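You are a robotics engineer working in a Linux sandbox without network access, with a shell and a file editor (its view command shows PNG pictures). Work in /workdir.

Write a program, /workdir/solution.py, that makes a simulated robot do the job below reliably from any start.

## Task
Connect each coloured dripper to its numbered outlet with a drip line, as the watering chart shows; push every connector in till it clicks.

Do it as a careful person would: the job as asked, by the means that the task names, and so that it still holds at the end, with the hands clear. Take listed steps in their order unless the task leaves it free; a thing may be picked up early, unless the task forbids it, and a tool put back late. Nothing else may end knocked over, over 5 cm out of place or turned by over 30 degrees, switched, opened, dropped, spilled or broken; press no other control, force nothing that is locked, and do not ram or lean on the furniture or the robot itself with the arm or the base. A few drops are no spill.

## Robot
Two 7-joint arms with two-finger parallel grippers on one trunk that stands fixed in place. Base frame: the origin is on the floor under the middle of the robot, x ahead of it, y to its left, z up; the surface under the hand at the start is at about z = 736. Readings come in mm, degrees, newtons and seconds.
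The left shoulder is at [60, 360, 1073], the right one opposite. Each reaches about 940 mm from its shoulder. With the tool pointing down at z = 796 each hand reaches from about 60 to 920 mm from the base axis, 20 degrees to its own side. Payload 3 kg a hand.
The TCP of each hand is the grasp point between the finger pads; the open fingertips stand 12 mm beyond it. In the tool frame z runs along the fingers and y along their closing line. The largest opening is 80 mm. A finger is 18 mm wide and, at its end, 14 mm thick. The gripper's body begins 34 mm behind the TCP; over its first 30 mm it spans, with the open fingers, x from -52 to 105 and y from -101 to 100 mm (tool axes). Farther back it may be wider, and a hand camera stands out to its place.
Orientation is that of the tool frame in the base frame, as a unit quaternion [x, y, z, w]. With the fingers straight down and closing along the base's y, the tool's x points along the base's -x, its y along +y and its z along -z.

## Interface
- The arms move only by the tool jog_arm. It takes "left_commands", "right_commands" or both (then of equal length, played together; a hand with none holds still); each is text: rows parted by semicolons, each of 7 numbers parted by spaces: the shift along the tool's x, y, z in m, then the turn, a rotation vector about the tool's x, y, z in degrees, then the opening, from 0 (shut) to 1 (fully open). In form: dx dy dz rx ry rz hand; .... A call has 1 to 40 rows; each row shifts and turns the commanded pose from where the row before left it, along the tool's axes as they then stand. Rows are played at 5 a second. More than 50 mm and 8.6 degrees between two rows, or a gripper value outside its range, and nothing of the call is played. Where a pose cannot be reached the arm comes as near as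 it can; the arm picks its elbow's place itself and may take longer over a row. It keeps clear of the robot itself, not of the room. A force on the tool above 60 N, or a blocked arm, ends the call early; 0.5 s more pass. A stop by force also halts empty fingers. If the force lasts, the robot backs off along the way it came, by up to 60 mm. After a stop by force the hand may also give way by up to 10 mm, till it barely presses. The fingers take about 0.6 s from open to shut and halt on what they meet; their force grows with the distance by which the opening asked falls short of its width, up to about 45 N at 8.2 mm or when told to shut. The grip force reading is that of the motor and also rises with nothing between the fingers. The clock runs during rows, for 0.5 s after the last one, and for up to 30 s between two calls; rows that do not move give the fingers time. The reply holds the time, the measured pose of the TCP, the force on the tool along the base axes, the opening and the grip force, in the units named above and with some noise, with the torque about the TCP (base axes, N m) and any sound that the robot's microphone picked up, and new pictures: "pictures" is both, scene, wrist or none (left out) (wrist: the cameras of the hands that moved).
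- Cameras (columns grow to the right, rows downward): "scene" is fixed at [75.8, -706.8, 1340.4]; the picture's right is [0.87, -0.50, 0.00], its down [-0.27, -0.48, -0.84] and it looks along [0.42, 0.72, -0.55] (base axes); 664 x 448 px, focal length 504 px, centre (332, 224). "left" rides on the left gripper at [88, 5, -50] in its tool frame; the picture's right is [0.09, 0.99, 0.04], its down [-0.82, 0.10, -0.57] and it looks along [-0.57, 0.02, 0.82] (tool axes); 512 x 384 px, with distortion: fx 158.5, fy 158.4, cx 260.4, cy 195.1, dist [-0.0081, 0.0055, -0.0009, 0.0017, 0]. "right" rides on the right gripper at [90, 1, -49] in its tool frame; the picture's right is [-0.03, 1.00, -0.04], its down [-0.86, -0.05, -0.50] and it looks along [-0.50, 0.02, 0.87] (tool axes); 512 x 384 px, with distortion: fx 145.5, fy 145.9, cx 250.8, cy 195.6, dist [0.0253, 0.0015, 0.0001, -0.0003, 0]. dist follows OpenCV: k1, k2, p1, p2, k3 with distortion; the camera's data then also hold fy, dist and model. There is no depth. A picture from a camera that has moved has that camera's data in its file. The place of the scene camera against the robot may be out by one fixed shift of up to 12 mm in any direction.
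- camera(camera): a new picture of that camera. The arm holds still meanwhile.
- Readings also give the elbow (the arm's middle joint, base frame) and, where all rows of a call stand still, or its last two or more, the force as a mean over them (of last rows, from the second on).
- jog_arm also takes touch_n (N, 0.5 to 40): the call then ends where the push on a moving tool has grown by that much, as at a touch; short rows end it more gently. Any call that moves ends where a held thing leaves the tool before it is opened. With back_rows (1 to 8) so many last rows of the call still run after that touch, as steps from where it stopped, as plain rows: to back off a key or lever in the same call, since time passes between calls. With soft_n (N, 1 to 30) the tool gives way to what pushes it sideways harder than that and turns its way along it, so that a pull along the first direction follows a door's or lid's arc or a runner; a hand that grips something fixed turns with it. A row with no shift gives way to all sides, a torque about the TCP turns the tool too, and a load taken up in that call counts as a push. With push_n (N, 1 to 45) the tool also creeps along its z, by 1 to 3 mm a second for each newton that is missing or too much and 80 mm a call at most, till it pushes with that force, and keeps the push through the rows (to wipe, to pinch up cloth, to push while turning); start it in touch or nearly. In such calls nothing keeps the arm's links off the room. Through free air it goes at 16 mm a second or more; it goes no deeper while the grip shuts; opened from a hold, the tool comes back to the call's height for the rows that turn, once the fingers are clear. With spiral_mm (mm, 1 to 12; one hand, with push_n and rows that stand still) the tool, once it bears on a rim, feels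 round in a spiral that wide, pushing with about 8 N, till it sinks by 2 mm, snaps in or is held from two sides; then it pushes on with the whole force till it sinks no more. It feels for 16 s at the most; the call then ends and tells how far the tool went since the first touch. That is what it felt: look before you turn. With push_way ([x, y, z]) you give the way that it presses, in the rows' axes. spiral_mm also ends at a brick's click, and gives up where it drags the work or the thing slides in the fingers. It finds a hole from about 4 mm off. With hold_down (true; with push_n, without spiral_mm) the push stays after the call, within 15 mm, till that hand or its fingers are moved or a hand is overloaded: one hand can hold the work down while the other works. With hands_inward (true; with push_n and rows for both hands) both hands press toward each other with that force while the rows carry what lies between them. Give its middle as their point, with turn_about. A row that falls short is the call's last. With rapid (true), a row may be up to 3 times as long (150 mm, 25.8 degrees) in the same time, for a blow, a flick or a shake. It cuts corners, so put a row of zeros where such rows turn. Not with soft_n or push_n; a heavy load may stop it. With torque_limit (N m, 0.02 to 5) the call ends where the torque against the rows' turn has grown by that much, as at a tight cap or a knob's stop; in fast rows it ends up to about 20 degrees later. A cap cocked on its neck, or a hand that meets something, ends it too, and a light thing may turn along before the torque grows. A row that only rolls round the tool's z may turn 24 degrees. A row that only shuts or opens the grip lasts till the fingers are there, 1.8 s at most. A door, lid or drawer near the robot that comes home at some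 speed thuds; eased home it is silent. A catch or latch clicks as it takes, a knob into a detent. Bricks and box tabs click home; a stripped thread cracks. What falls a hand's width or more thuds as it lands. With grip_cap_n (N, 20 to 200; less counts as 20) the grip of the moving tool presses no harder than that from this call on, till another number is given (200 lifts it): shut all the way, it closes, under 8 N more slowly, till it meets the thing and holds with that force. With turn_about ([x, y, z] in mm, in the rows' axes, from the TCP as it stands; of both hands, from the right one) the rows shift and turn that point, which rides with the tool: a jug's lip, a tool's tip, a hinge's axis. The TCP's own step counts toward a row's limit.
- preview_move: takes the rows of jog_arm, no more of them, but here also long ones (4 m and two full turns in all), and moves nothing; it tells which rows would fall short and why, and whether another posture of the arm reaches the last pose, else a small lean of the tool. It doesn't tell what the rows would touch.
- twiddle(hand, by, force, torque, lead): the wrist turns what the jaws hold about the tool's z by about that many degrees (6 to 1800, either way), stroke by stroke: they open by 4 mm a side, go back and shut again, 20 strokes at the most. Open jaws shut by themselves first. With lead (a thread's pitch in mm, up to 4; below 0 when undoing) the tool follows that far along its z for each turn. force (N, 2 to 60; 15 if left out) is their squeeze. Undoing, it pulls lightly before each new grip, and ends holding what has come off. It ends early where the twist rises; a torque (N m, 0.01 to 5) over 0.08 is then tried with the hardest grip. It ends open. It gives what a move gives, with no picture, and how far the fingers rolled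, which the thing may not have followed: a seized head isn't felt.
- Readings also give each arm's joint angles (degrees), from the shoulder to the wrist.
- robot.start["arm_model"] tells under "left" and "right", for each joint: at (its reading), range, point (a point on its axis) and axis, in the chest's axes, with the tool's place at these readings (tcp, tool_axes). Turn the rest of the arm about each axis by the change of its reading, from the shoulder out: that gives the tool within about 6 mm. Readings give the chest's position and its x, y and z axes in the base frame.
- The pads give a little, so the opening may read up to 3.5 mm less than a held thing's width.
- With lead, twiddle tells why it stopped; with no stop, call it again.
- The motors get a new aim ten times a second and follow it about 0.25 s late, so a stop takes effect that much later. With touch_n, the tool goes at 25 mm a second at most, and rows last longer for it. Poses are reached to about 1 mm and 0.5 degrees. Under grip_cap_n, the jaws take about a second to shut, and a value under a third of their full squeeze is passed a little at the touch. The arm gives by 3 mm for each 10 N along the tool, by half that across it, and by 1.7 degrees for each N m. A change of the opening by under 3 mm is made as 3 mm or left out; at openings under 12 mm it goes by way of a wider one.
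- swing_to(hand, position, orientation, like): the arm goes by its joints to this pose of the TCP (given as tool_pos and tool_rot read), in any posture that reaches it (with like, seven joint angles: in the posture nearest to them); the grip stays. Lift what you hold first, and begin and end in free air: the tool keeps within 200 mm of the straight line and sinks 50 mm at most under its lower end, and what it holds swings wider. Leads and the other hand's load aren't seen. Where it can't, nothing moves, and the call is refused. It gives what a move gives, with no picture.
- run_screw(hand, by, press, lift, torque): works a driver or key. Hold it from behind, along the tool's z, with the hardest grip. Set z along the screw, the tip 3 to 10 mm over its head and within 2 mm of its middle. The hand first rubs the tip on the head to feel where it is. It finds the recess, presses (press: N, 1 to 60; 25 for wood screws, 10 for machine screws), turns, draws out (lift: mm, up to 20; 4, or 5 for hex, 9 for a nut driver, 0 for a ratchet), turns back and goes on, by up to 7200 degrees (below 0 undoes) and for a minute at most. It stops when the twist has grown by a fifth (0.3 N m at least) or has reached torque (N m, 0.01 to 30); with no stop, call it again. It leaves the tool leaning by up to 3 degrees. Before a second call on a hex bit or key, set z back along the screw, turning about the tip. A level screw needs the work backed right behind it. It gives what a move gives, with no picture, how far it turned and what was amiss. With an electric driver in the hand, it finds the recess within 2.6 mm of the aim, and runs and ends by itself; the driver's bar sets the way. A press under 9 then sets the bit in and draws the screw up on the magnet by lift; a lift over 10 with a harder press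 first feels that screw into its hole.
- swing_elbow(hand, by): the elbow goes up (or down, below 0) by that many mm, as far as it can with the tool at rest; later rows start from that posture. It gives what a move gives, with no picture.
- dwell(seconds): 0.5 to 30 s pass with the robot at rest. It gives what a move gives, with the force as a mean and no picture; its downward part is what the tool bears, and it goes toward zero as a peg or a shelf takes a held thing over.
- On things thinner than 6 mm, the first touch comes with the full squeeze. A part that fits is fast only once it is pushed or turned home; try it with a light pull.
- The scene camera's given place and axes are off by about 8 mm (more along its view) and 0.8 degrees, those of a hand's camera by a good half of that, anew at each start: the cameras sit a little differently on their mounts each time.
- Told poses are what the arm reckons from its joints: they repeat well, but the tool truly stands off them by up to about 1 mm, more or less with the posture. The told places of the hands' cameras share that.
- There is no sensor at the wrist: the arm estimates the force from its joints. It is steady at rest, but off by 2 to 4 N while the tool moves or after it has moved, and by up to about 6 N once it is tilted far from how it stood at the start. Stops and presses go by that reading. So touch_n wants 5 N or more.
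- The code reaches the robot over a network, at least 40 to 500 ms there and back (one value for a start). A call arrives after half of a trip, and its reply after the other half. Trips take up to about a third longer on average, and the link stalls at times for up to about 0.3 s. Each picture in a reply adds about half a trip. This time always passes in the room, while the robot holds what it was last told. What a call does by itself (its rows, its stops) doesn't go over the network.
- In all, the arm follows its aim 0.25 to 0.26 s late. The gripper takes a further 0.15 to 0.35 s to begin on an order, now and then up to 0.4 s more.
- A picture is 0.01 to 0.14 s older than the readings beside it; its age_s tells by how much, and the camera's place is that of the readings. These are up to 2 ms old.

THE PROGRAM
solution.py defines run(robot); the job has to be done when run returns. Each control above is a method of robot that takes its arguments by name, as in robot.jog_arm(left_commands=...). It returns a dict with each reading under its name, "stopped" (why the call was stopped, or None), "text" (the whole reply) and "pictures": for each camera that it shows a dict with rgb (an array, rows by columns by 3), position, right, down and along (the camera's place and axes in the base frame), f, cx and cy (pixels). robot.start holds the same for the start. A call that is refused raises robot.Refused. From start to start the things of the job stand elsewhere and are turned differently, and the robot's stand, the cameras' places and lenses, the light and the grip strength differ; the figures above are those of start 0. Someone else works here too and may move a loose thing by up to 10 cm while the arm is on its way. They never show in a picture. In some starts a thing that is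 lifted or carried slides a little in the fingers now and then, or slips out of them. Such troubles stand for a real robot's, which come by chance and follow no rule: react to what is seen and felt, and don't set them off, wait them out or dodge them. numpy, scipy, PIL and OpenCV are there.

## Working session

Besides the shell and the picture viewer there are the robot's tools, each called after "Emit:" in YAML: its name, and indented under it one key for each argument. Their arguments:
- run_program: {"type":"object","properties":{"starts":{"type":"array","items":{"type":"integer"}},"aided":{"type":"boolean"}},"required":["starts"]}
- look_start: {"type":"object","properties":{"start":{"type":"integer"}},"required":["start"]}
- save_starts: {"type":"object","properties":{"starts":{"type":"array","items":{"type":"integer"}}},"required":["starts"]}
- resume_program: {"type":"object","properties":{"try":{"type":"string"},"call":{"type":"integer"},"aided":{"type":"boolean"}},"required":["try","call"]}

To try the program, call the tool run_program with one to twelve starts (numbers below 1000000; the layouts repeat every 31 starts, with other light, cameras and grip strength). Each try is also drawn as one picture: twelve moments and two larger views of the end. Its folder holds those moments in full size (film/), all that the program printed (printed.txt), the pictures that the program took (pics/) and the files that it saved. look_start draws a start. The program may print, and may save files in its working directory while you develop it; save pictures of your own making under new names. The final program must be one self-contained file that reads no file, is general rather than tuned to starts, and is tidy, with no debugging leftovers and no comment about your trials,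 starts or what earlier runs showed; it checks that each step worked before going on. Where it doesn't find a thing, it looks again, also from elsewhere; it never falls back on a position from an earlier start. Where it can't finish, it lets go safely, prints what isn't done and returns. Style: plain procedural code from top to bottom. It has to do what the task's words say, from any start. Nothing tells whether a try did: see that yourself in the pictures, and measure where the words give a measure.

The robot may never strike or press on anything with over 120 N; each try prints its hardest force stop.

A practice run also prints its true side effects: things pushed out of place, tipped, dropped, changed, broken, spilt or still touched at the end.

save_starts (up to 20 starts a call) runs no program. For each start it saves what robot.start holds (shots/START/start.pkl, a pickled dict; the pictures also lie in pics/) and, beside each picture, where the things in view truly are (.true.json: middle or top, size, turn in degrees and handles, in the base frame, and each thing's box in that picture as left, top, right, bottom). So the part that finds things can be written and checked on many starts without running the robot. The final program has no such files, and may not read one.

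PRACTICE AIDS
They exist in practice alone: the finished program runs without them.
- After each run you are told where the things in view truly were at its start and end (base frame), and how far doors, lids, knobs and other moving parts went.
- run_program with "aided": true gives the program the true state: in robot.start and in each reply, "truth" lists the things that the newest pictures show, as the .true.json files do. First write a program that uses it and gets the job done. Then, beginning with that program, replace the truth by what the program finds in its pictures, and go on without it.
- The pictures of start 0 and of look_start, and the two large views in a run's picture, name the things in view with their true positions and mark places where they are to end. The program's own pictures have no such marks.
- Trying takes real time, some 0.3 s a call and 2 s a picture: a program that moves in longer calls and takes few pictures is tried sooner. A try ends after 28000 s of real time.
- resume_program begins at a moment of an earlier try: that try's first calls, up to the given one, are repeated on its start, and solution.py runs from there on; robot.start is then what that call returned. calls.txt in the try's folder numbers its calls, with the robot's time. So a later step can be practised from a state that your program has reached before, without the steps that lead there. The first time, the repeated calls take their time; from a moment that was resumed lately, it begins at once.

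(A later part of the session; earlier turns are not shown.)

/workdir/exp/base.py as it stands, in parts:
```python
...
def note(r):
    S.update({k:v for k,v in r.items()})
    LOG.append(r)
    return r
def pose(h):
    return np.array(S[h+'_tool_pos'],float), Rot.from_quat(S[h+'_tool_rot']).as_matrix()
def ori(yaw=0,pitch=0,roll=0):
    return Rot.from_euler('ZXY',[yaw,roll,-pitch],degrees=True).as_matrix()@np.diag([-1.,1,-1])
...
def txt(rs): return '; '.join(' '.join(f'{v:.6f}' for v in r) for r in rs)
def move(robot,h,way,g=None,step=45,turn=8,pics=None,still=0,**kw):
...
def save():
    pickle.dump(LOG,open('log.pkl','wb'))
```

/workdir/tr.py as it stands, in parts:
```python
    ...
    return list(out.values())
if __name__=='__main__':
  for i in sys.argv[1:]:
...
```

```bash
cd /workdir; ls runs/005_start0 runs/005_start0/pics | head -30; cut -c1-420 runs/005_start0/printed.txt | sed "s/'truth.*//"; cat > mont.py <<'E'
import cv2,numpy as np,sys,glob
def mont(ims,cols,out='v/b.png'):
    ims=list(ims)
    H=max(i.shape[0] for i in ims);W=max(i.shape[1] for i in ims)
    ims=[cv2.copyMakeBorder(i if i.ndim==3 else cv2.cvtColor(i,cv2.COLOR_GRAY2BGR),0,H-i.shape[0],0,W-i.shape[1],cv2.BORDER_CONSTANT) for i in ims]
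    while len(ims)%cols: ims.append(ims[0]*0)
    cv2.imwrite(out,np.vstack([np.hstack(ims[i:i+cols]) for i in range(0,len(ims),cols)]))
if __name__=='__main__':
    cols=int(sys.argv[1]); sc=float(sys.argv[2]); ims=[]
    for f in sys.argv[3:]:
        im=cv2.imread(f)
        if 'scene' not in f and 'film' not in f: im=im[::-1,::-1]
        im=cv2.resize(im,None,fx=sc,fy=sc,interpolation=cv2.INTER_CUBIC if sc>1 else cv2.INTER_AREA)
        cv2.putText(im,f.split('/')[-1][:-4],(4,14),0,0.5,(0,255,255),1)
        ims.append(im)
    mont(ims,cols)
E
python3 mont.py 4 0.95 $(ls runs/005_start0/pics/*.png | grep -v 000_ | grep -v scene| head -20)
```

```text
runs/005_start0:
calls.txt
film
film.png
log.pkl
pics
printed.txt
solution.py

runs/005_start0/pics:
000_left.json
000_left.png
000_right.json
000_right.png
000_scene.json
000_scene.png
002_right.json
002_right.png
003_right.json
003_right.png
005_right.json
005_right.png
006_right.json
006_right.png
008_right.json
008_right.png
009_right.json
009_right.png
011_right.json
011_right.png
left t 2.8 err [ 0.8 -0.5  0.8] 0.0 F [0.2, -1.1, -0.7] q [5.5, -36.2, -0.4, 155.9, -0.3, 60.3, 5.3]
right t 4.6 err [-0.2  0.1  0.3] 0.1 F [0.2, 0.3, -1.4] q [8.9, 12.4, 3.4, 127.6, 5.8, 69.6, 9.0]
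right t 6.6 err [ 0.7  0.6 -0.2] 0.1 F [2.5, -2.2, -1.0] q [20.2, 23.7, 12.0, 111.6, 11.3, 71.3, 26.2]
right t 9.1 err [ 0.  -0.5 -0.3] 0.5 F [-0.9, -0.6, -2.4] q [16.7, 1.5, 7.0, 145.5, 32.4, 39.5, 57.4]
right t 13.3 err [ 0.2 -0.5 -0.7] 0.4 F [0.9, -3.4, 0.1] q [19.1, 7.5, 12.3, 135.0, -13.5, 56.3, -19.4]
right t 16.1 err [ 0.4 -0.3  1. ] 0.3 F [0.0, -0.8, -2.0] q [14.6, -1.2, 11.5, 150.8, 52.1, 28.7, -20.0]
right t 18.5 err [-0.7  0.4 -0.4] 0.3 F [-0.8, -0.1, -1.4] q [18.7, 6.7, 16.2, 137.2, -27.2, 55.0, 54.7]
right t 20.4 err [ 0.1  0.2 -0.2] 0.3 F [-0.3, -1.1, -2.0] q [2.8, 14.9, 9.5, 146.2, -25.4, 10.5, 36.4]
right t 21.9 err [-0.4  0.6  0.9] 0.5 F [0.5, -2.2, -0.3] q [13.1, 17.6, 8.7, 140.9, -27.7, 13.5, 47.7]
right t 23.2 err [ 0.2 -1.2 -0.2] 0.4 F [-3.1, -1.3, -0.8] q [9.8, 23.0, 6.0, 138.9, -29.2, 10.1, 43.5]
right t 24.9 err [ 0.3  0.6 -0.1] 0.3 F [-1.4, -1.3, -0.4] q [24.2, 28.6, 6.1, 127.4, -28.0, 17.0, 55.7]
right t 26.3 err [-1.1  0.6  0. ] 0.3 F [-0.5, -1.2, -0.6] q [29.1, 32.3, 7.0, 120.0, -26.7, 21.9, 59.1]
right t 27.7 err [0.2 0.  0.1] 0.5 F [-1.1, -1.4, -1.0] q [32.4, 36.0, 7.9, 113.0, -25.3, 25.3, 61.0]
right t 29.0 err [1.1 0.  0.7] 0.2 F [-0.6, -0.7, 1.1] q [26.8, 25.9, 10.0, 121.2, -22.5, 27.0, 55.1]
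right t 30.6 err [-0.5 -0.6  0.3] 0.2 F [-0.7, -1.9, 0.0] q [34.0, 14.2, 2.2, 124.7, -37.4, 25.1, 67.9]
time: 30.6
left_tool_pos: [401.0, 329.6, 1050.5]
left_tool_rot: [0.0, 1.0, 0.0, 0.0]
left_wrist_force: [0.3, 0.2, -1.5]
left_moment: [-0.06, 0.01, 0.01]
left_opening: 79.9
left_gripper_force: 0.1
left_joint angles: [5.5, -36.2, -0.4, 156.0, -0.3, 60.2, 5.3]
left_elbow: [-59.2, 371.9, 1376.8]
right_tool_pos: [559.5, -0.6, 950.3]
right_tool_rot: [-0.001, 0.976, -0.001, 0.216]
right_wrist_force: [-0.7, -1.9, 0.0]
right_moment: [0.03, 0.12, 0.15]
right_opening: 79.9
right_gripper_force: 0.1
right_joint angles: [34.0, 14.2, 2.2, 124.7, -37.4, 25.1, 67.9]
right_elbow: [189.0, -269.0, 1359.0]
right joints allow a turn about the tool's z of: [50.0, -290.0]
chest position: [0.1, -0.1, 1073.1]
chest axes: [[1.0, 0.0, -0.0001], [0.0, 1.0, 0.0], [0.0001, 0.0, 1.0]]
['stopped', 'text', 'time', 'left_tool_pos', 'left_tool_rot', 'left_wrist_force', 'left_moment', 'left_opening', 'left_gripper_force', 'left_joint angles', 'left_elbow', 'right_tool_pos', 'right_tool_rot', 'right_wrist_force', 'right_moment', 'right_opening', 'right_gripper_force', 'right_joint angles', 'right_elbow', "right joints allow a turn about the tool's z of", 'chest position', 'chest axes', 
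right t 32.9 err [-0.4  0.2 -0.7] 0.6 F [0.1, -1.2, 0.6] q [16.8, -15.3, -8.5, 155.7, -3.5, 39.0, 11.0]
-90 {'stopped': None, 'text': 'every row is in reach', 'every row is in reach': '', 
-110 {'stopped': None, 'text': 'every row is in reach', 'every row is in reach': '', 
-130 {'stopped': None, 'text': 'every row is in reach', 'every row is in reach': '', 
-150 {'stopped': None, 'text': 'every row is in reach', 'every row is in reach': '', 
right t 38.1 err [ 1.   1.2 -0.2] 0.5 F [-0.4, -2.1, -0.5] q [-63.1, -38.8, 96.7, 151.9, 50.9, 48.1, 118.9]
right t 42.4 err [-0.8  0.5  0.4] 0.2 F [-0.9, -2.2, -0.1] q [-73.7, -17.9, 113.0, 137.8, 27.2, 38.2, 18.3]
left t 45.7 err [0.8 0.  0.3] 0.2 F [1.1, -0.6, 0.0] q [56.3, -15.2, -38.4, 153.7, 36.1, 33.9, -101.4]
left t 48.0 err [-1.7  0.6 -0.2] 0.2 F [0.5, -1.9, 2.3] q [66.9, 3.3, -51.1, 149.6, 82.3, 50.6, -143.0]
left t 52.0 err [-0.5 -0.4 -0.2] 0.2 F [-0.2, -0.4, -0.9] q [56.7, 10.6, -45.5, 125.6, 12.5, 77.5, 3.7]
left t 54.2 err [-0.2 -0.4  0. ] 0.3 F [-1.3, -0.8, -0.2] q [50.9, 17.2, -30.9, 146.9, 30.7, 10.3, -7.9]
left t 55.5 err [-0.2  0.4  0.1] 0.3 F [-1.3, -1.2, -0.5] q [60.0, 20.1, -32.7, 143.2, 27.1, 12.2, 3.3]
left t 57.2 err [ 0.3 -0.2 -0.3] 0.3 F [0.0, 0.7, 0.0] q [43.4, 16.0, -29.1, 148.5, 32.7, 9.0, -16.1]
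taken ['stopped', 'text', 'taken', 
```

View /workdir/v/b.png

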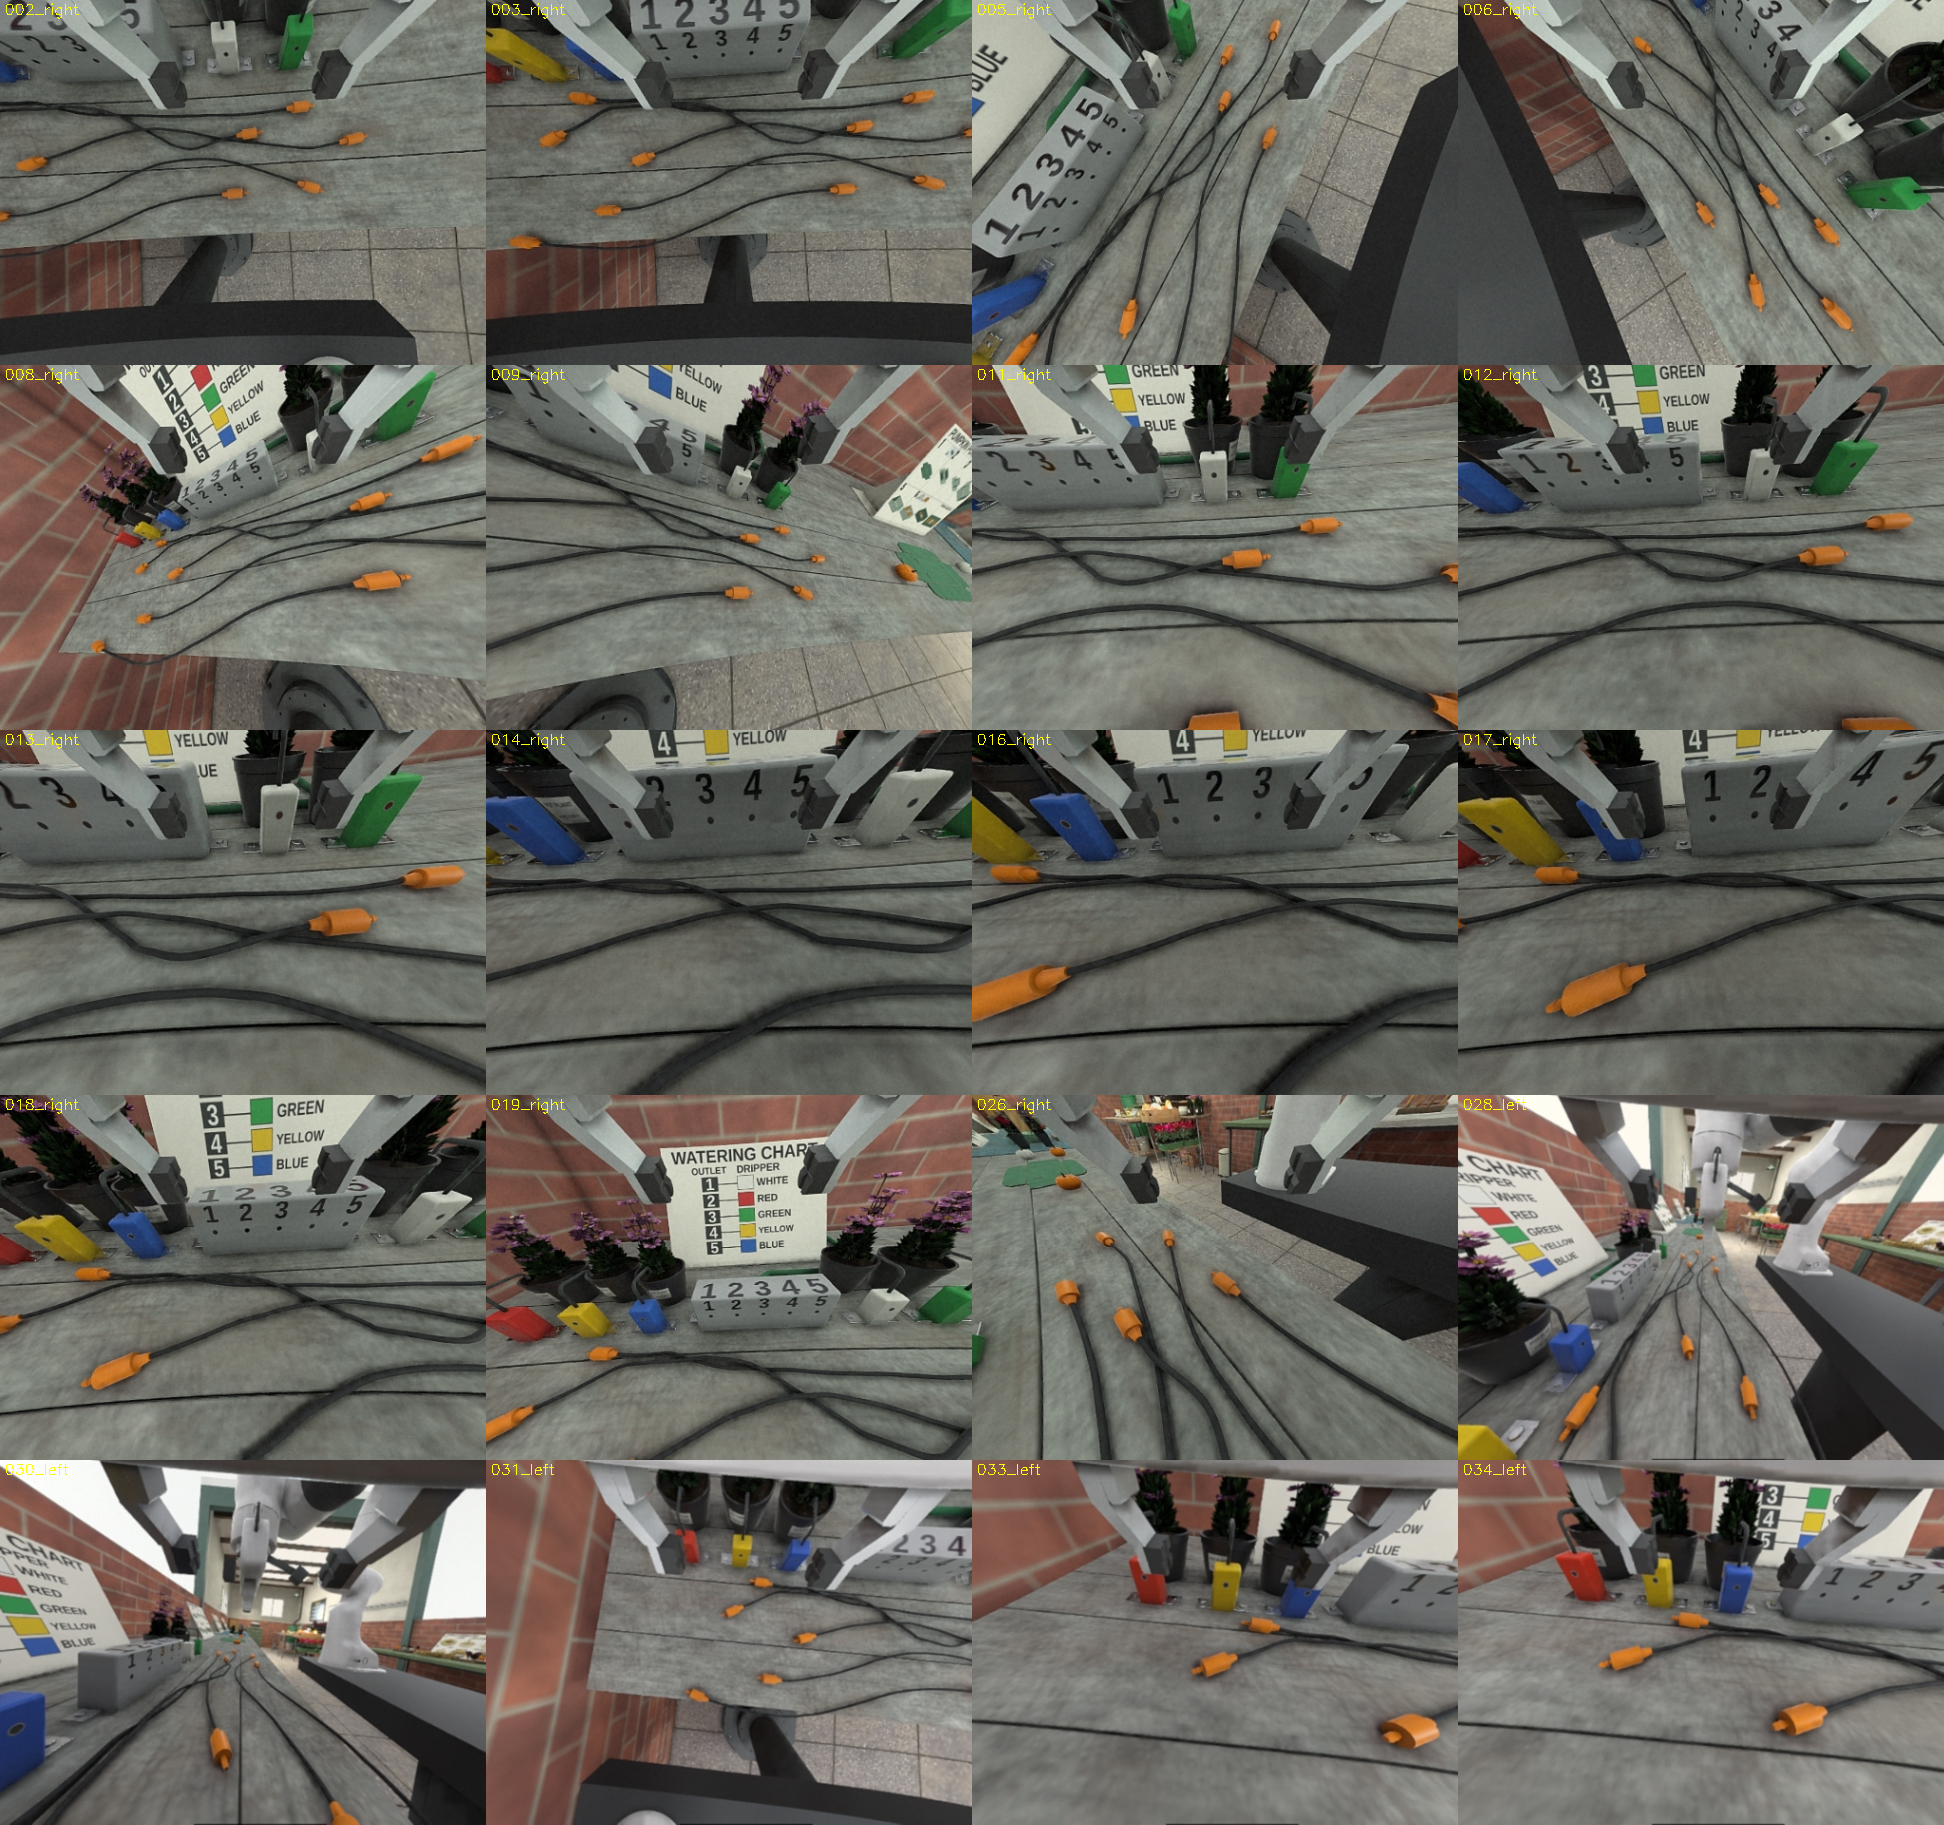

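```bash
cd /workdir; cat > vis.py <<'E'
import numpy as np, cv2, pickle
from scipy.spatial.transform import Rotation as Rot
from scipy.optimize import least_squares
np.set_printoptions(precision=2,suppress=True,linewidth=200)
def views(path):
    out=[]
    for r in pickle.load(open(path,'rb')):
        for h,p in r.get('pictures',{}).items():
            if h=='scene' or h+'_tool_pos' not in r: continue
            v=dict(p); v['hand']=h; v['tp']=np.array(r[h+'_tool_pos']); v['tR']=Rot.from_quat(r[h+'_tool_rot']).as_matrix(); v['truth']=r.get('truth'); v['r']=r
            out.append(v)
    return out
def cam(v,c):
    A=np.stack([v['right'],v['down'],v['along']],1)
    return v['position']+A@c[:3], A@Rot.from_rotvec(np.radians(c[3:6])).as_matrix()
def project(v,c,P):
    o,A=cam(v,c); q=(np.asarray(P,float)-o)@A
    z=np.maximum(q[...,2],1e-3); x=q[...,0]/z; y=q[...,1]/z
    k1,k2,p1,p2,k3=v['dist']; r2=np.minimum(x*x+y*y,6); k=1+r2*(k1+r2*(k2+r2*k3))
    return np.stack([v['cx']+v['f']*(x*k+2*p1*x*y+p2*(r2+2*x*x)), v['cy']+v['fy']*(y*k+p1*(r2+2*y*y)+2*p2*x*y)],-1)
def rays(v,c,uv):
    K=np.array([[v['f'],0,v['cx']],[0,v['fy'],v['cy']],[0,0,1]])
    n=cv2.undistortPointsIter(np.asarray(uv,float).reshape(-1,1,2),K,np.array(v['dist'],float),None,None,(3,40,1e-6))[:,0]
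    o,A=cam(v,c); d=np.c_[n,np.ones(len(n))]@A.T
    return o,d/np.linalg.norm(d,axis=1)[:,None]
def onz(v,c,uv,z):
    o,d=rays(v,c,uv); return o+d*((z-o[2])/d[:,2])[:,None]
def sample(v,c,P,img=None):
    uv=project(v,c,P).astype(np.float32); H,W=v['rgb'].shape[:2]
    ok=(uv[...,0]>1)&(uv[...,0]<W-2)&(uv[...,1]>1)&(uv[...,1]<H-2)
    return cv2.remap(v['rgb'] if img is None else img,uv[...,0],uv[...,1],cv2.INTER_LINEAR),ok
def grid(x0,x1,y0,y1,z,s=1):
    X,Y=np.meshgrid(np.arange(x1,x0,-s),np.arange(y1,y0,-s),indexing='ij')
    return np.stack([X,Y,np.full(X.shape,z)],-1).astype(float)
def tri(lines):
    A=np.zeros((3,3));b=np.zeros(3)
    for o,d in lines:
        M=np.eye(3)-np.outer(d,d);A+=M;b+=M@o
    p=np.linalg.solve(A,b)
    return p,[np.linalg.norm(np.cross(p-o,d)) for o,d in lines]
def calib(vs,box,z=740,verbose=True):
    c=np.r_[np.zeros(6),z]
    for search in (24,6,3):
        G=grid(*box,c[6]); flat=[]
        for v in vs:
            im,ok=sample(v,c,G)
            g=np.log(im.astype(np.float32).mean(2)+5)
            hp=cv2.GaussianBlur(g,(0,0),1.2)-cv2.GaussianBlur(g,(0,0),6)
            flat.append((np.clip(hp,-.04,.04),ok))
        M=[];H=20
        for i in range(len(vs)):
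          for j in range(i):
            a=[];b=[]
            for r in range(H+search,G.shape[0]-H-search,24):
              for q in range(H+search,G.shape[1]-H-search,24):
                if not(flat[i][1][r-H:r+H+1,q-H:q+H+1].all() and flat[j][1][r-H:r+H+1,q-H:q+H+1].all()): continue
                m=cv2.matchTemplate(flat[j][0][r-H-search:r+H+search+1,q-H-search:q+H+search+1],flat[i][0][r-H:r+H+1,q-H:q+H+1],cv2.TM_CCOEFF_NORMED)
                y,x=np.unravel_index(m.argmax(),m.shape)
                if m[y,x]<.6 or min(x,y)==0 or max(x,y)==2*search: continue
                dy=.5*(m[y-1,x]-m[y+1,x])/(m[y-1,x]+m[y+1,x]-2*m[y,x]);dx=.5*(m[y,x-1]-m[y,x+1])/(m[y,x-1]+m[y,x+1]-2*m[y,x])
                a.append(G[r,q]);b.append(G[r,q]-[y+dy-search,x+dx-search,0])
            if a: M.append((i,j,project(vs[i],c,a),project(vs[j],c,b)))
        def res(c): return np.concatenate([(onz(vs[i],c,a,c[6])-onz(vs[j],c,b,c[6]))[:,:2].ravel() for i,j,a,b in M])
        s=least_squares(res,c,loss='cauchy',f_scale=search/8); c=s.x
        if verbose: print(search,len(s.fun)//2,np.median(np.abs(s.fun)),c)
    return c
E
cat > t1.py <<'E'
from vis import *
from mont import mont
V=views('runs/005_start0/log.pkl')
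R=[v for v in V if v['hand']=='right']
c=calib(R[1:7],(330,600,-450,150))
for v in R[:8]:
    A=np.stack([v['right'],v['down'],v['along']],1); print(v['tR'].T@(v['position']-v['tp']),v['tR'].T@v['along']*100)
np.save('c0r.npy',c)
G=grid(300,700,-500,400,744)
mont([sample(v,c,G)[0][...,::-1] for v in R[1:7]],2)
E
time python3 t1.py
```

```text
24 2106 0.4568572216425366 [  0.1   -0.61   9.12   0.2   -0.07  -0.11 737.4 ]
6 2446 0.281332525437648 [  0.23  -0.59   9.34   0.2   -0.09  -0.1  736.79]
3 2338 0.23643122467677102 [  0.21  -0.59   9.36   0.2   -0.09  -0.1  736.61]
[ 90.69   1.48 -48.22] [-50.14   2.19  86.5 ]
[ 90.65   1.5  -48.21] [-50.14   2.3   86.49]
[ 90.58   1.56 -48.03] [-50.07   2.34  86.54]
[ 90.59   1.56 -48.27] [-50.1    2.23  86.52]
[ 90.81   1.35 -48.37] [-50.15   2.17  86.49]
[ 91.03   1.78 -48.14] [-50.16   1.97  86.5 ]
[ 90.94   1.71 -48.41] [-49.99   2.15  86.59]
[ 90.53   1.41 -48.24] [-50.08   2.26  86.53]
real	0m2.747s
user	0m3.178s
sys	0m0.179s
```

View /workdir/v/b.png

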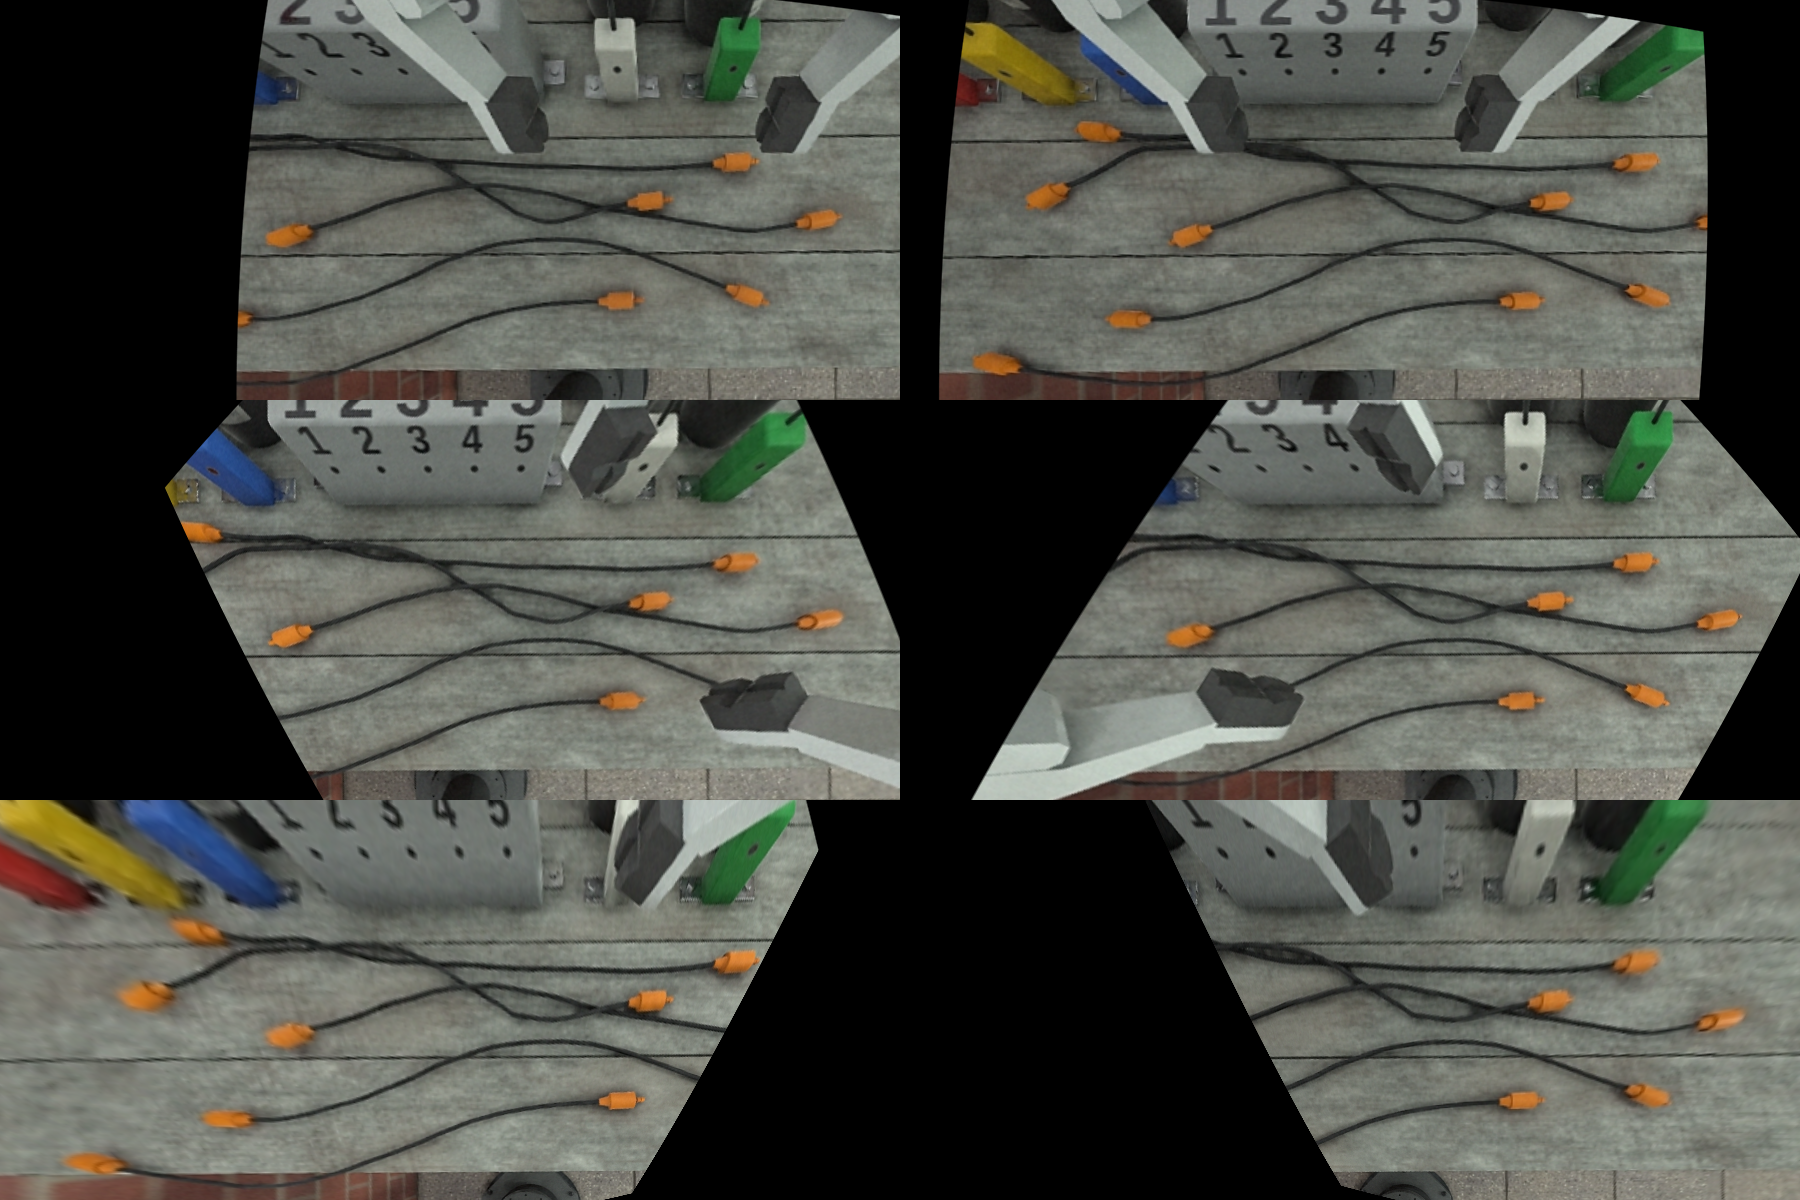

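```bash
cd /workdir; cat > t2.py <<'E'
from vis import *
from mont import mont
V=views('runs/005_start0/log.pkl')
R=[v for v in V if v['hand']=='right']
c=np.load('c0r.npy')
def face(x,y0,y1,z0,z1,s):
    Z,Y=np.meshgrid(np.arange(z1,z0,-s),np.arange(y1,y0,-s),indexing='ij'); return np.stack([np.full(Y.shape,x),Y,Z],-1).astype(float)
G=face(604,-360,400,726,836,.4)
ims=[];pts=[]
for k in (7,8,9,10,11,12,13):
    v=R[k]; im,ok=sample(v,c,G); g=np.log(im.max(2).astype(np.float32)+5)
    d=cv2.GaussianBlur(g,(0,0),8)-cv2.GaussianBlur(g,(0,0),4)
    m=(d==cv2.dilate(d,np.ones((15,15))))&(d>.08)&ok&(np.abs(G[...,2]-772)<7)
    im=im[...,::-1].copy()
    for r,q in zip(*np.nonzero(m)):
        pts.append((G[r,q],cam(v,c)[0])); 
    if k in (7,9,12,13): ims.append(im)
used=set()
for i,(p,o) in enumerate(pts):
    if i in used: continue
    js=[j for j,(q,_) in enumerate(pts) if np.linalg.norm(q-p)<5]; used|=set(js)
    if len(js)>=3:
        P,e=tri([(pts[j][1],(pts[j][0]-pts[j][1])/np.linalg.norm(pts[j][0]-pts[j][1])) for j in js]); print(P,np.array(e))
a=[]
for k,p,yaw in ((12,(465,110),111),(5,(400,-221),-88),(9,(499,-250),-96),(1,(400,-221),-88)):
    u=np.array([np.cos(np.radians(yaw)),np.sin(np.radians(yaw)),0]);w=np.cross([0,0,1],u)
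    T,Sx=np.meshgrid(np.arange(20,-20,-1/7),np.arange(-33,33,1/7),indexing='ij')
    im=sample(R[k],c,np.r_[p,744]+Sx[...,None]*u+T[...,None]*w)[0][...,::-1].copy()
    for s in range(-30,31,5): cv2.line(im,((s+33)*7,0),((s+33)*7,280 if s%10==0 else 30),(255,255,255),1)
    a.append(im)
ims.append(np.hstack(a))
ims.append(cv2.resize(R[1]['rgb'][::-1,::-1][30:130,100:450],None,fx=3,fy=3,interpolation=cv2.INTER_CUBIC)[...,::-1])
mont(ims,1)
E
time python3 t2.py
```

```text
[ 606.05 -240.14  773.49] [2.2  0.47 0.89 1.7 ]
[ 603.07 -321.01  776.24] [0.21 0.18 0.15]
[ 602.48 -221.31  776.1 ] [0.4  0.2  0.42 0.35 0.1 ]
[ 602.13 -116.34  775.91] [0.26 0.25 0.28 0.27 0.27 0.22]
[601.41 -36.2  775.74] [0.27 0.18 0.29 0.2  0.26 0.29]
[601.87 -76.35 775.69] [0.43 0.33 0.39 0.26 0.19 0.18]
[601.07  43.74 775.58] [0.35 0.24 0.14 0.52 0.15 0.42]
[601.28   3.91 775.1 ] [0.22 0.49 0.62 2.83 0.91 0.55 0.41]
[609.47 105.11 773.68] [1.44 2.6  2.11 0.88]
[600.45 149.15 775.55] [0.22 0.35 0.16 0.34]
[598.61 164.21 773.83] [0.75 3.67 4.  ]
[606.04 108.99 773.86] [2.12 1.47 1.09]
[606.38 206.41 770.26] [0.27 2.5  2.29]
[599.46 178.91 767.44] [0.43 2.36 2.75]
[595.82 -35.11 778.75] [1.03 0.77 0.86]
real	0m0.857s
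user	0m0.927s
sys	0m0.144s
```

View /workdir/v/b.png

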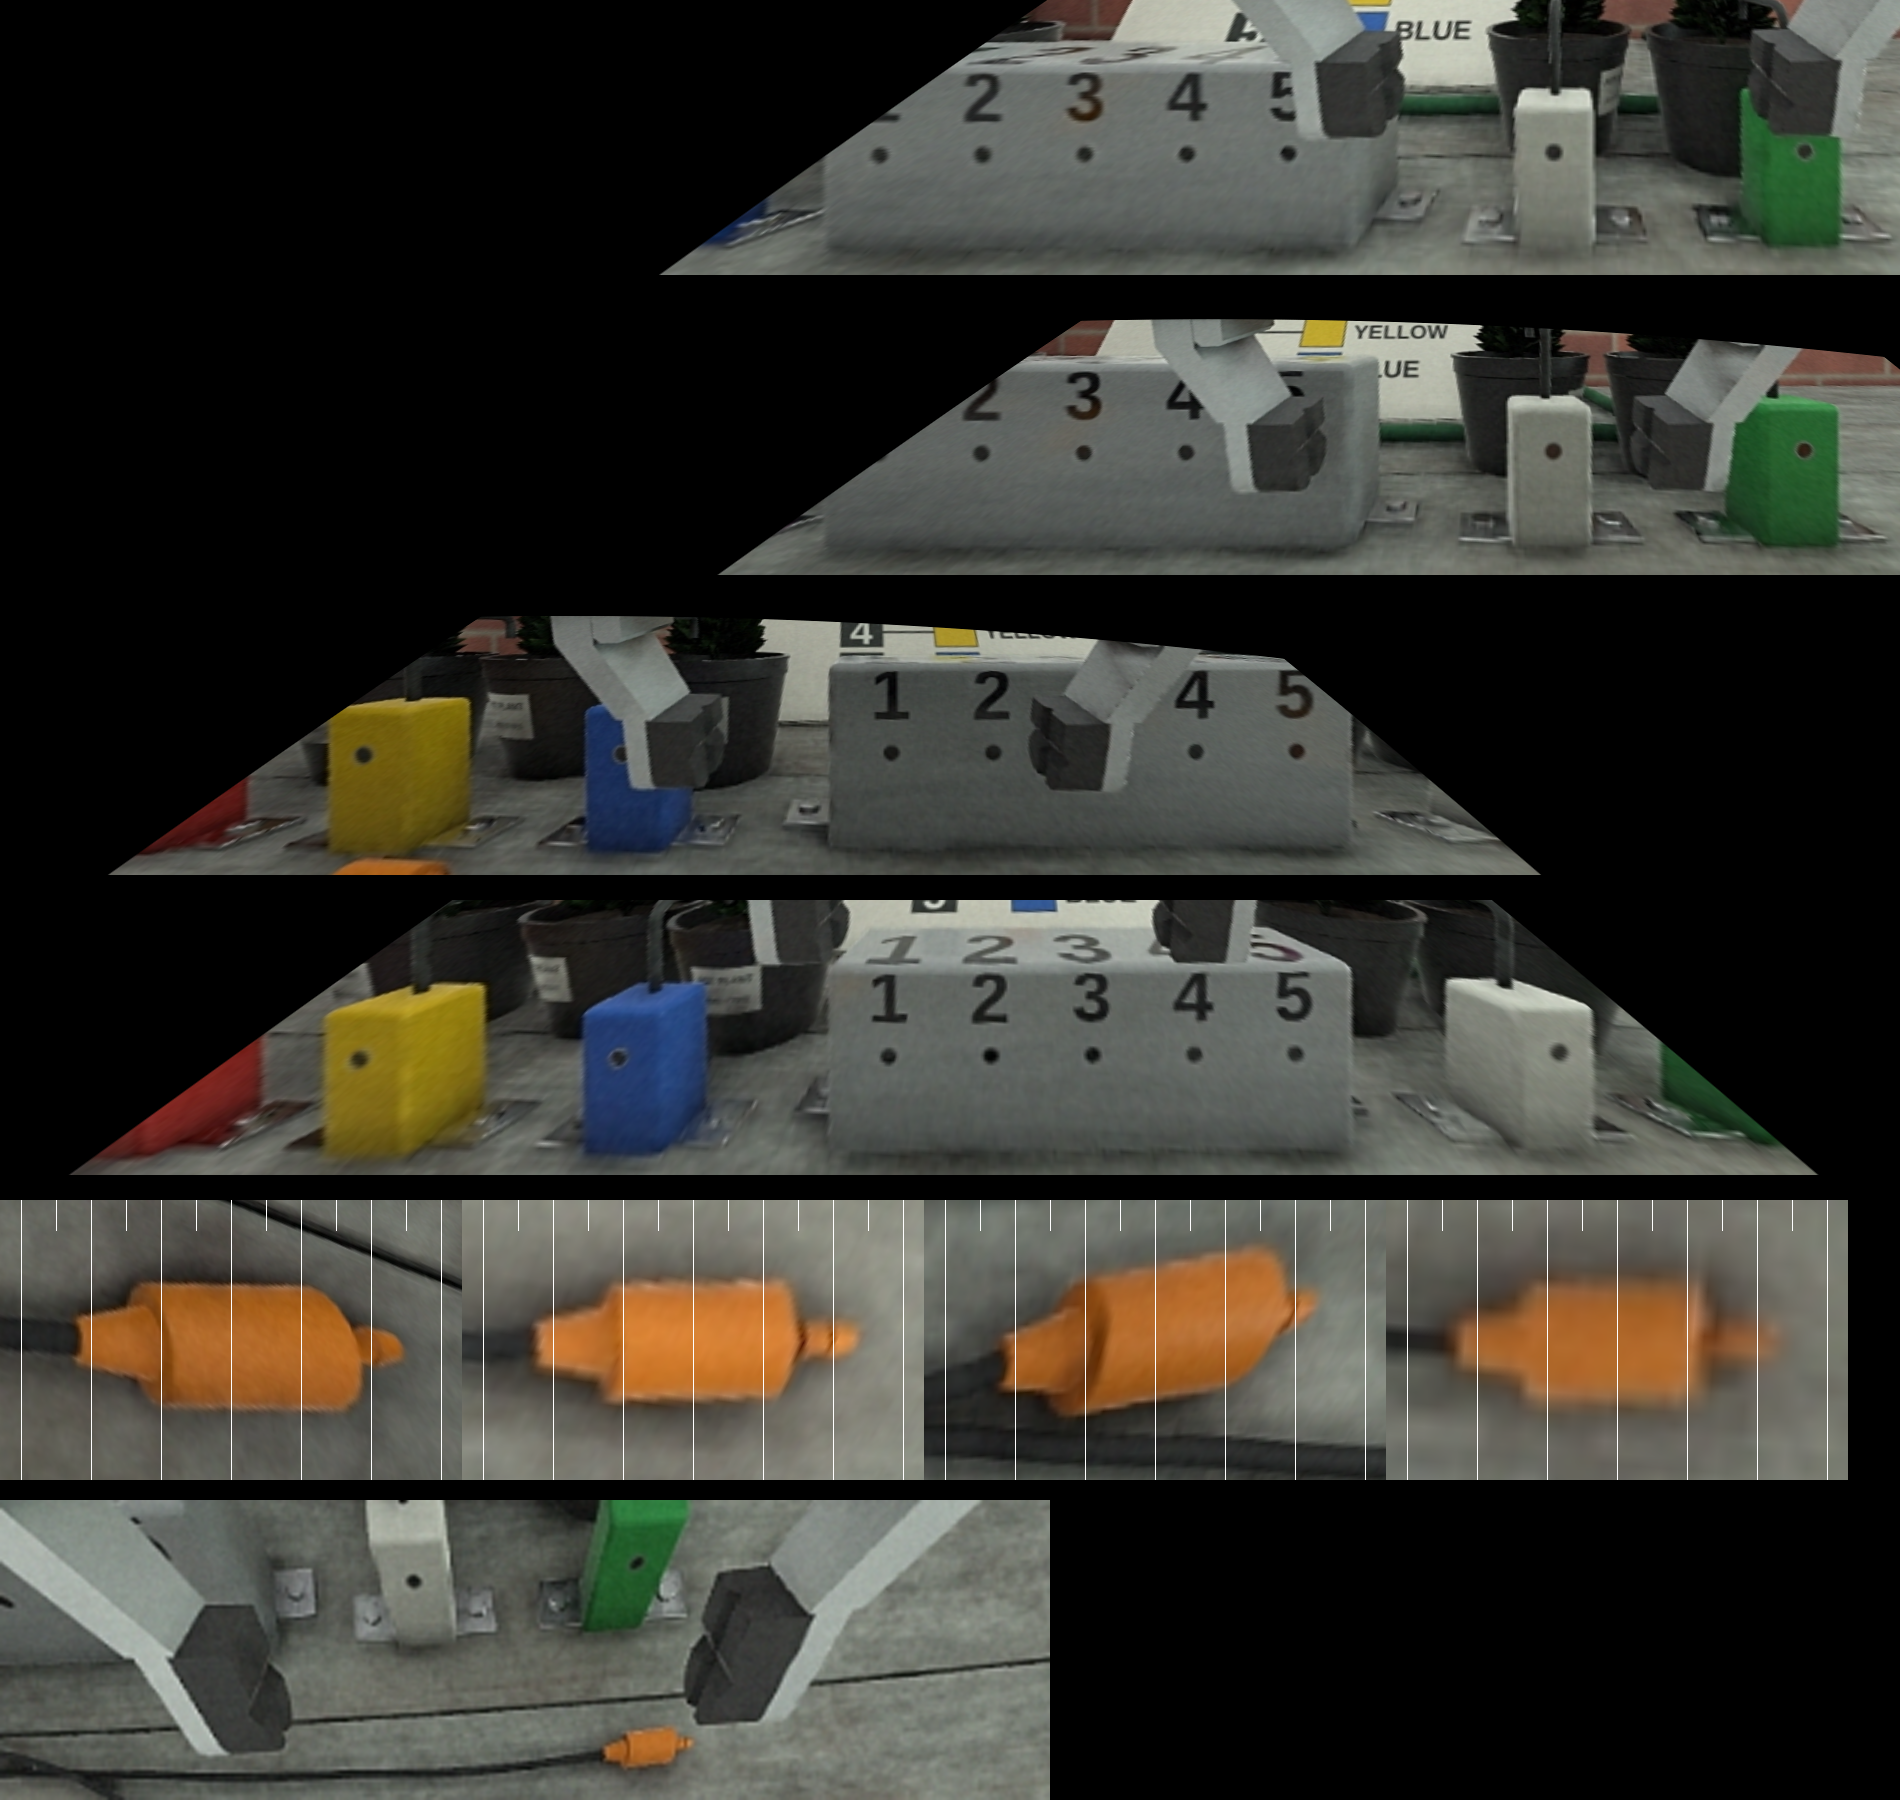

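```bash
cd /workdir; cat > exp/e2.py <<'E'
def extra(r):
    return [l for l in r['text'].split('\n') if not l.startswith(('left','right','chest','time'))]
def pick(robot,h,p,yaw,pitch=10):
    R=ori(yaw,pitch); p=np.array(p,float)
    move(robot,h,[(p+[0,0,100],R)],g=40,pics='wrist',still=1)
    move(robot,h,[(p+[0,0,30],R)],pics='wrist',still=1)
    move(robot,h,[(p+[0,0,7],R)],step=5,touch_n=8,pics='wrist',still=1)
    r=move(robot,h,[],g=0,still=2,pics='both')
    print('grip',r[h+'_opening'],r[h+'_gripper_force'],extra(r))
    move(robot,h,[(p+[0,0,60],R)],step=20,pics='wrist',still=1)
def rep(r,h):
    p,R=pose(h)
    tr=[(t['centre'],t['yaw'],t['tilt']) for t in r.get('truth',[]) if t['name']=='line connector' and np.linalg.norm(t['centre']-p)<30]
    print('   ',r['time'],p,r[h+'_wrist_force'],r[h+'_moment'],r[h+'_opening'],r[h+'_gripper_force'],extra(r),tr)
def run(robot):
    note(robot.start)
    try:
        move(robot,'left',[([450,300,1050],ori(0,-20))])
        h='right'
        R=ori(0,10)
        pick(robot,h,[499,-250,744],-88)
        move(robot,h,[([530,-116.3,795],R)],step=20,turn=6,pics='both',still=1)
        r=move(robot,h,[([572,-116.3,783],R)],step=10,pics='wrist',still=2); rep(r,h)
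        for k in range(14):
            r=note(robot.jog_arm(right_commands=txt([[*(R.T@[.0015,0,0]),0,0,0,0]]+[[0]*7]*2),**({'pictures':'wrist'} if k%3==1 else {}))); rep(r,h)
            if r['stopped'] or r[h+'_wrist_force'][0]<-40: break
        for k in range(4):
            r=note(robot.jog_arm(right_commands=txt([[*(R.T@[-.001,0,0]),0,0,0,0]]+[[0]*7]*2))); rep(r,h)
            if r[h+'_wrist_force'][0]>4: break
        r=move(robot,h,[],g=28,still=2,pics='both'); rep(r,h)
        r=move(robot,h,[([580,-116,830],R),([520,-150,900],R)],pics='both')
        pick(robot,h,[400,-221,744],-88)
        move(robot,h,[([530,-36.2,795],R)],step=20,turn=6,pics='both',still=1)
        r=move(robot,h,[([577,-36.2+2,783+1.5],R)],step=10,pics='wrist',still=2); rep(r,h)
        r=note(robot.jog_arm(right_commands=txt([[0]*7]*10),push_n=45,spiral_mm=4,push_way=list(R.T@[1,0,0]),pictures='wrist')); rep(r,h)
        r=note(robot.dwell(seconds=.5)); rep(r,h)
        r=move(robot,h,[],g=28,still=2,pics='both'); rep(r,h)
        r=move(robot,h,[([580,-36,830],R),([520,-150,900],R)],pics='both')
        pick(robot,h,[405,-347,744],-112)
        move(robot,h,[([530,-221.3,795],R)],step=20,turn=6,pics='both',still=1)
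        r=move(robot,h,[([575,-221.3+1.5,783],R)],step=10,pics='wrist',still=2); rep(r,h)
        r=note(robot.jog_arm(right_commands=txt([[*(R.T@[.001,0,0]),0,0,0,0]]*22),touch_n=38,pictures='wrist')); rep(r,h)
        r=note(robot.dwell(seconds=.5)); rep(r,h)
        r=move(robot,h,[],g=28,still=2,pics='both'); rep(r,h)
        r=move(robot,h,[([575,-221,830],R),([480,-150,950],ori(0,-25))],g=80,pics='both')
    finally: save()
E
cat exp/base.py exp/e2.py > solution.py
```

```text
(no output)
```

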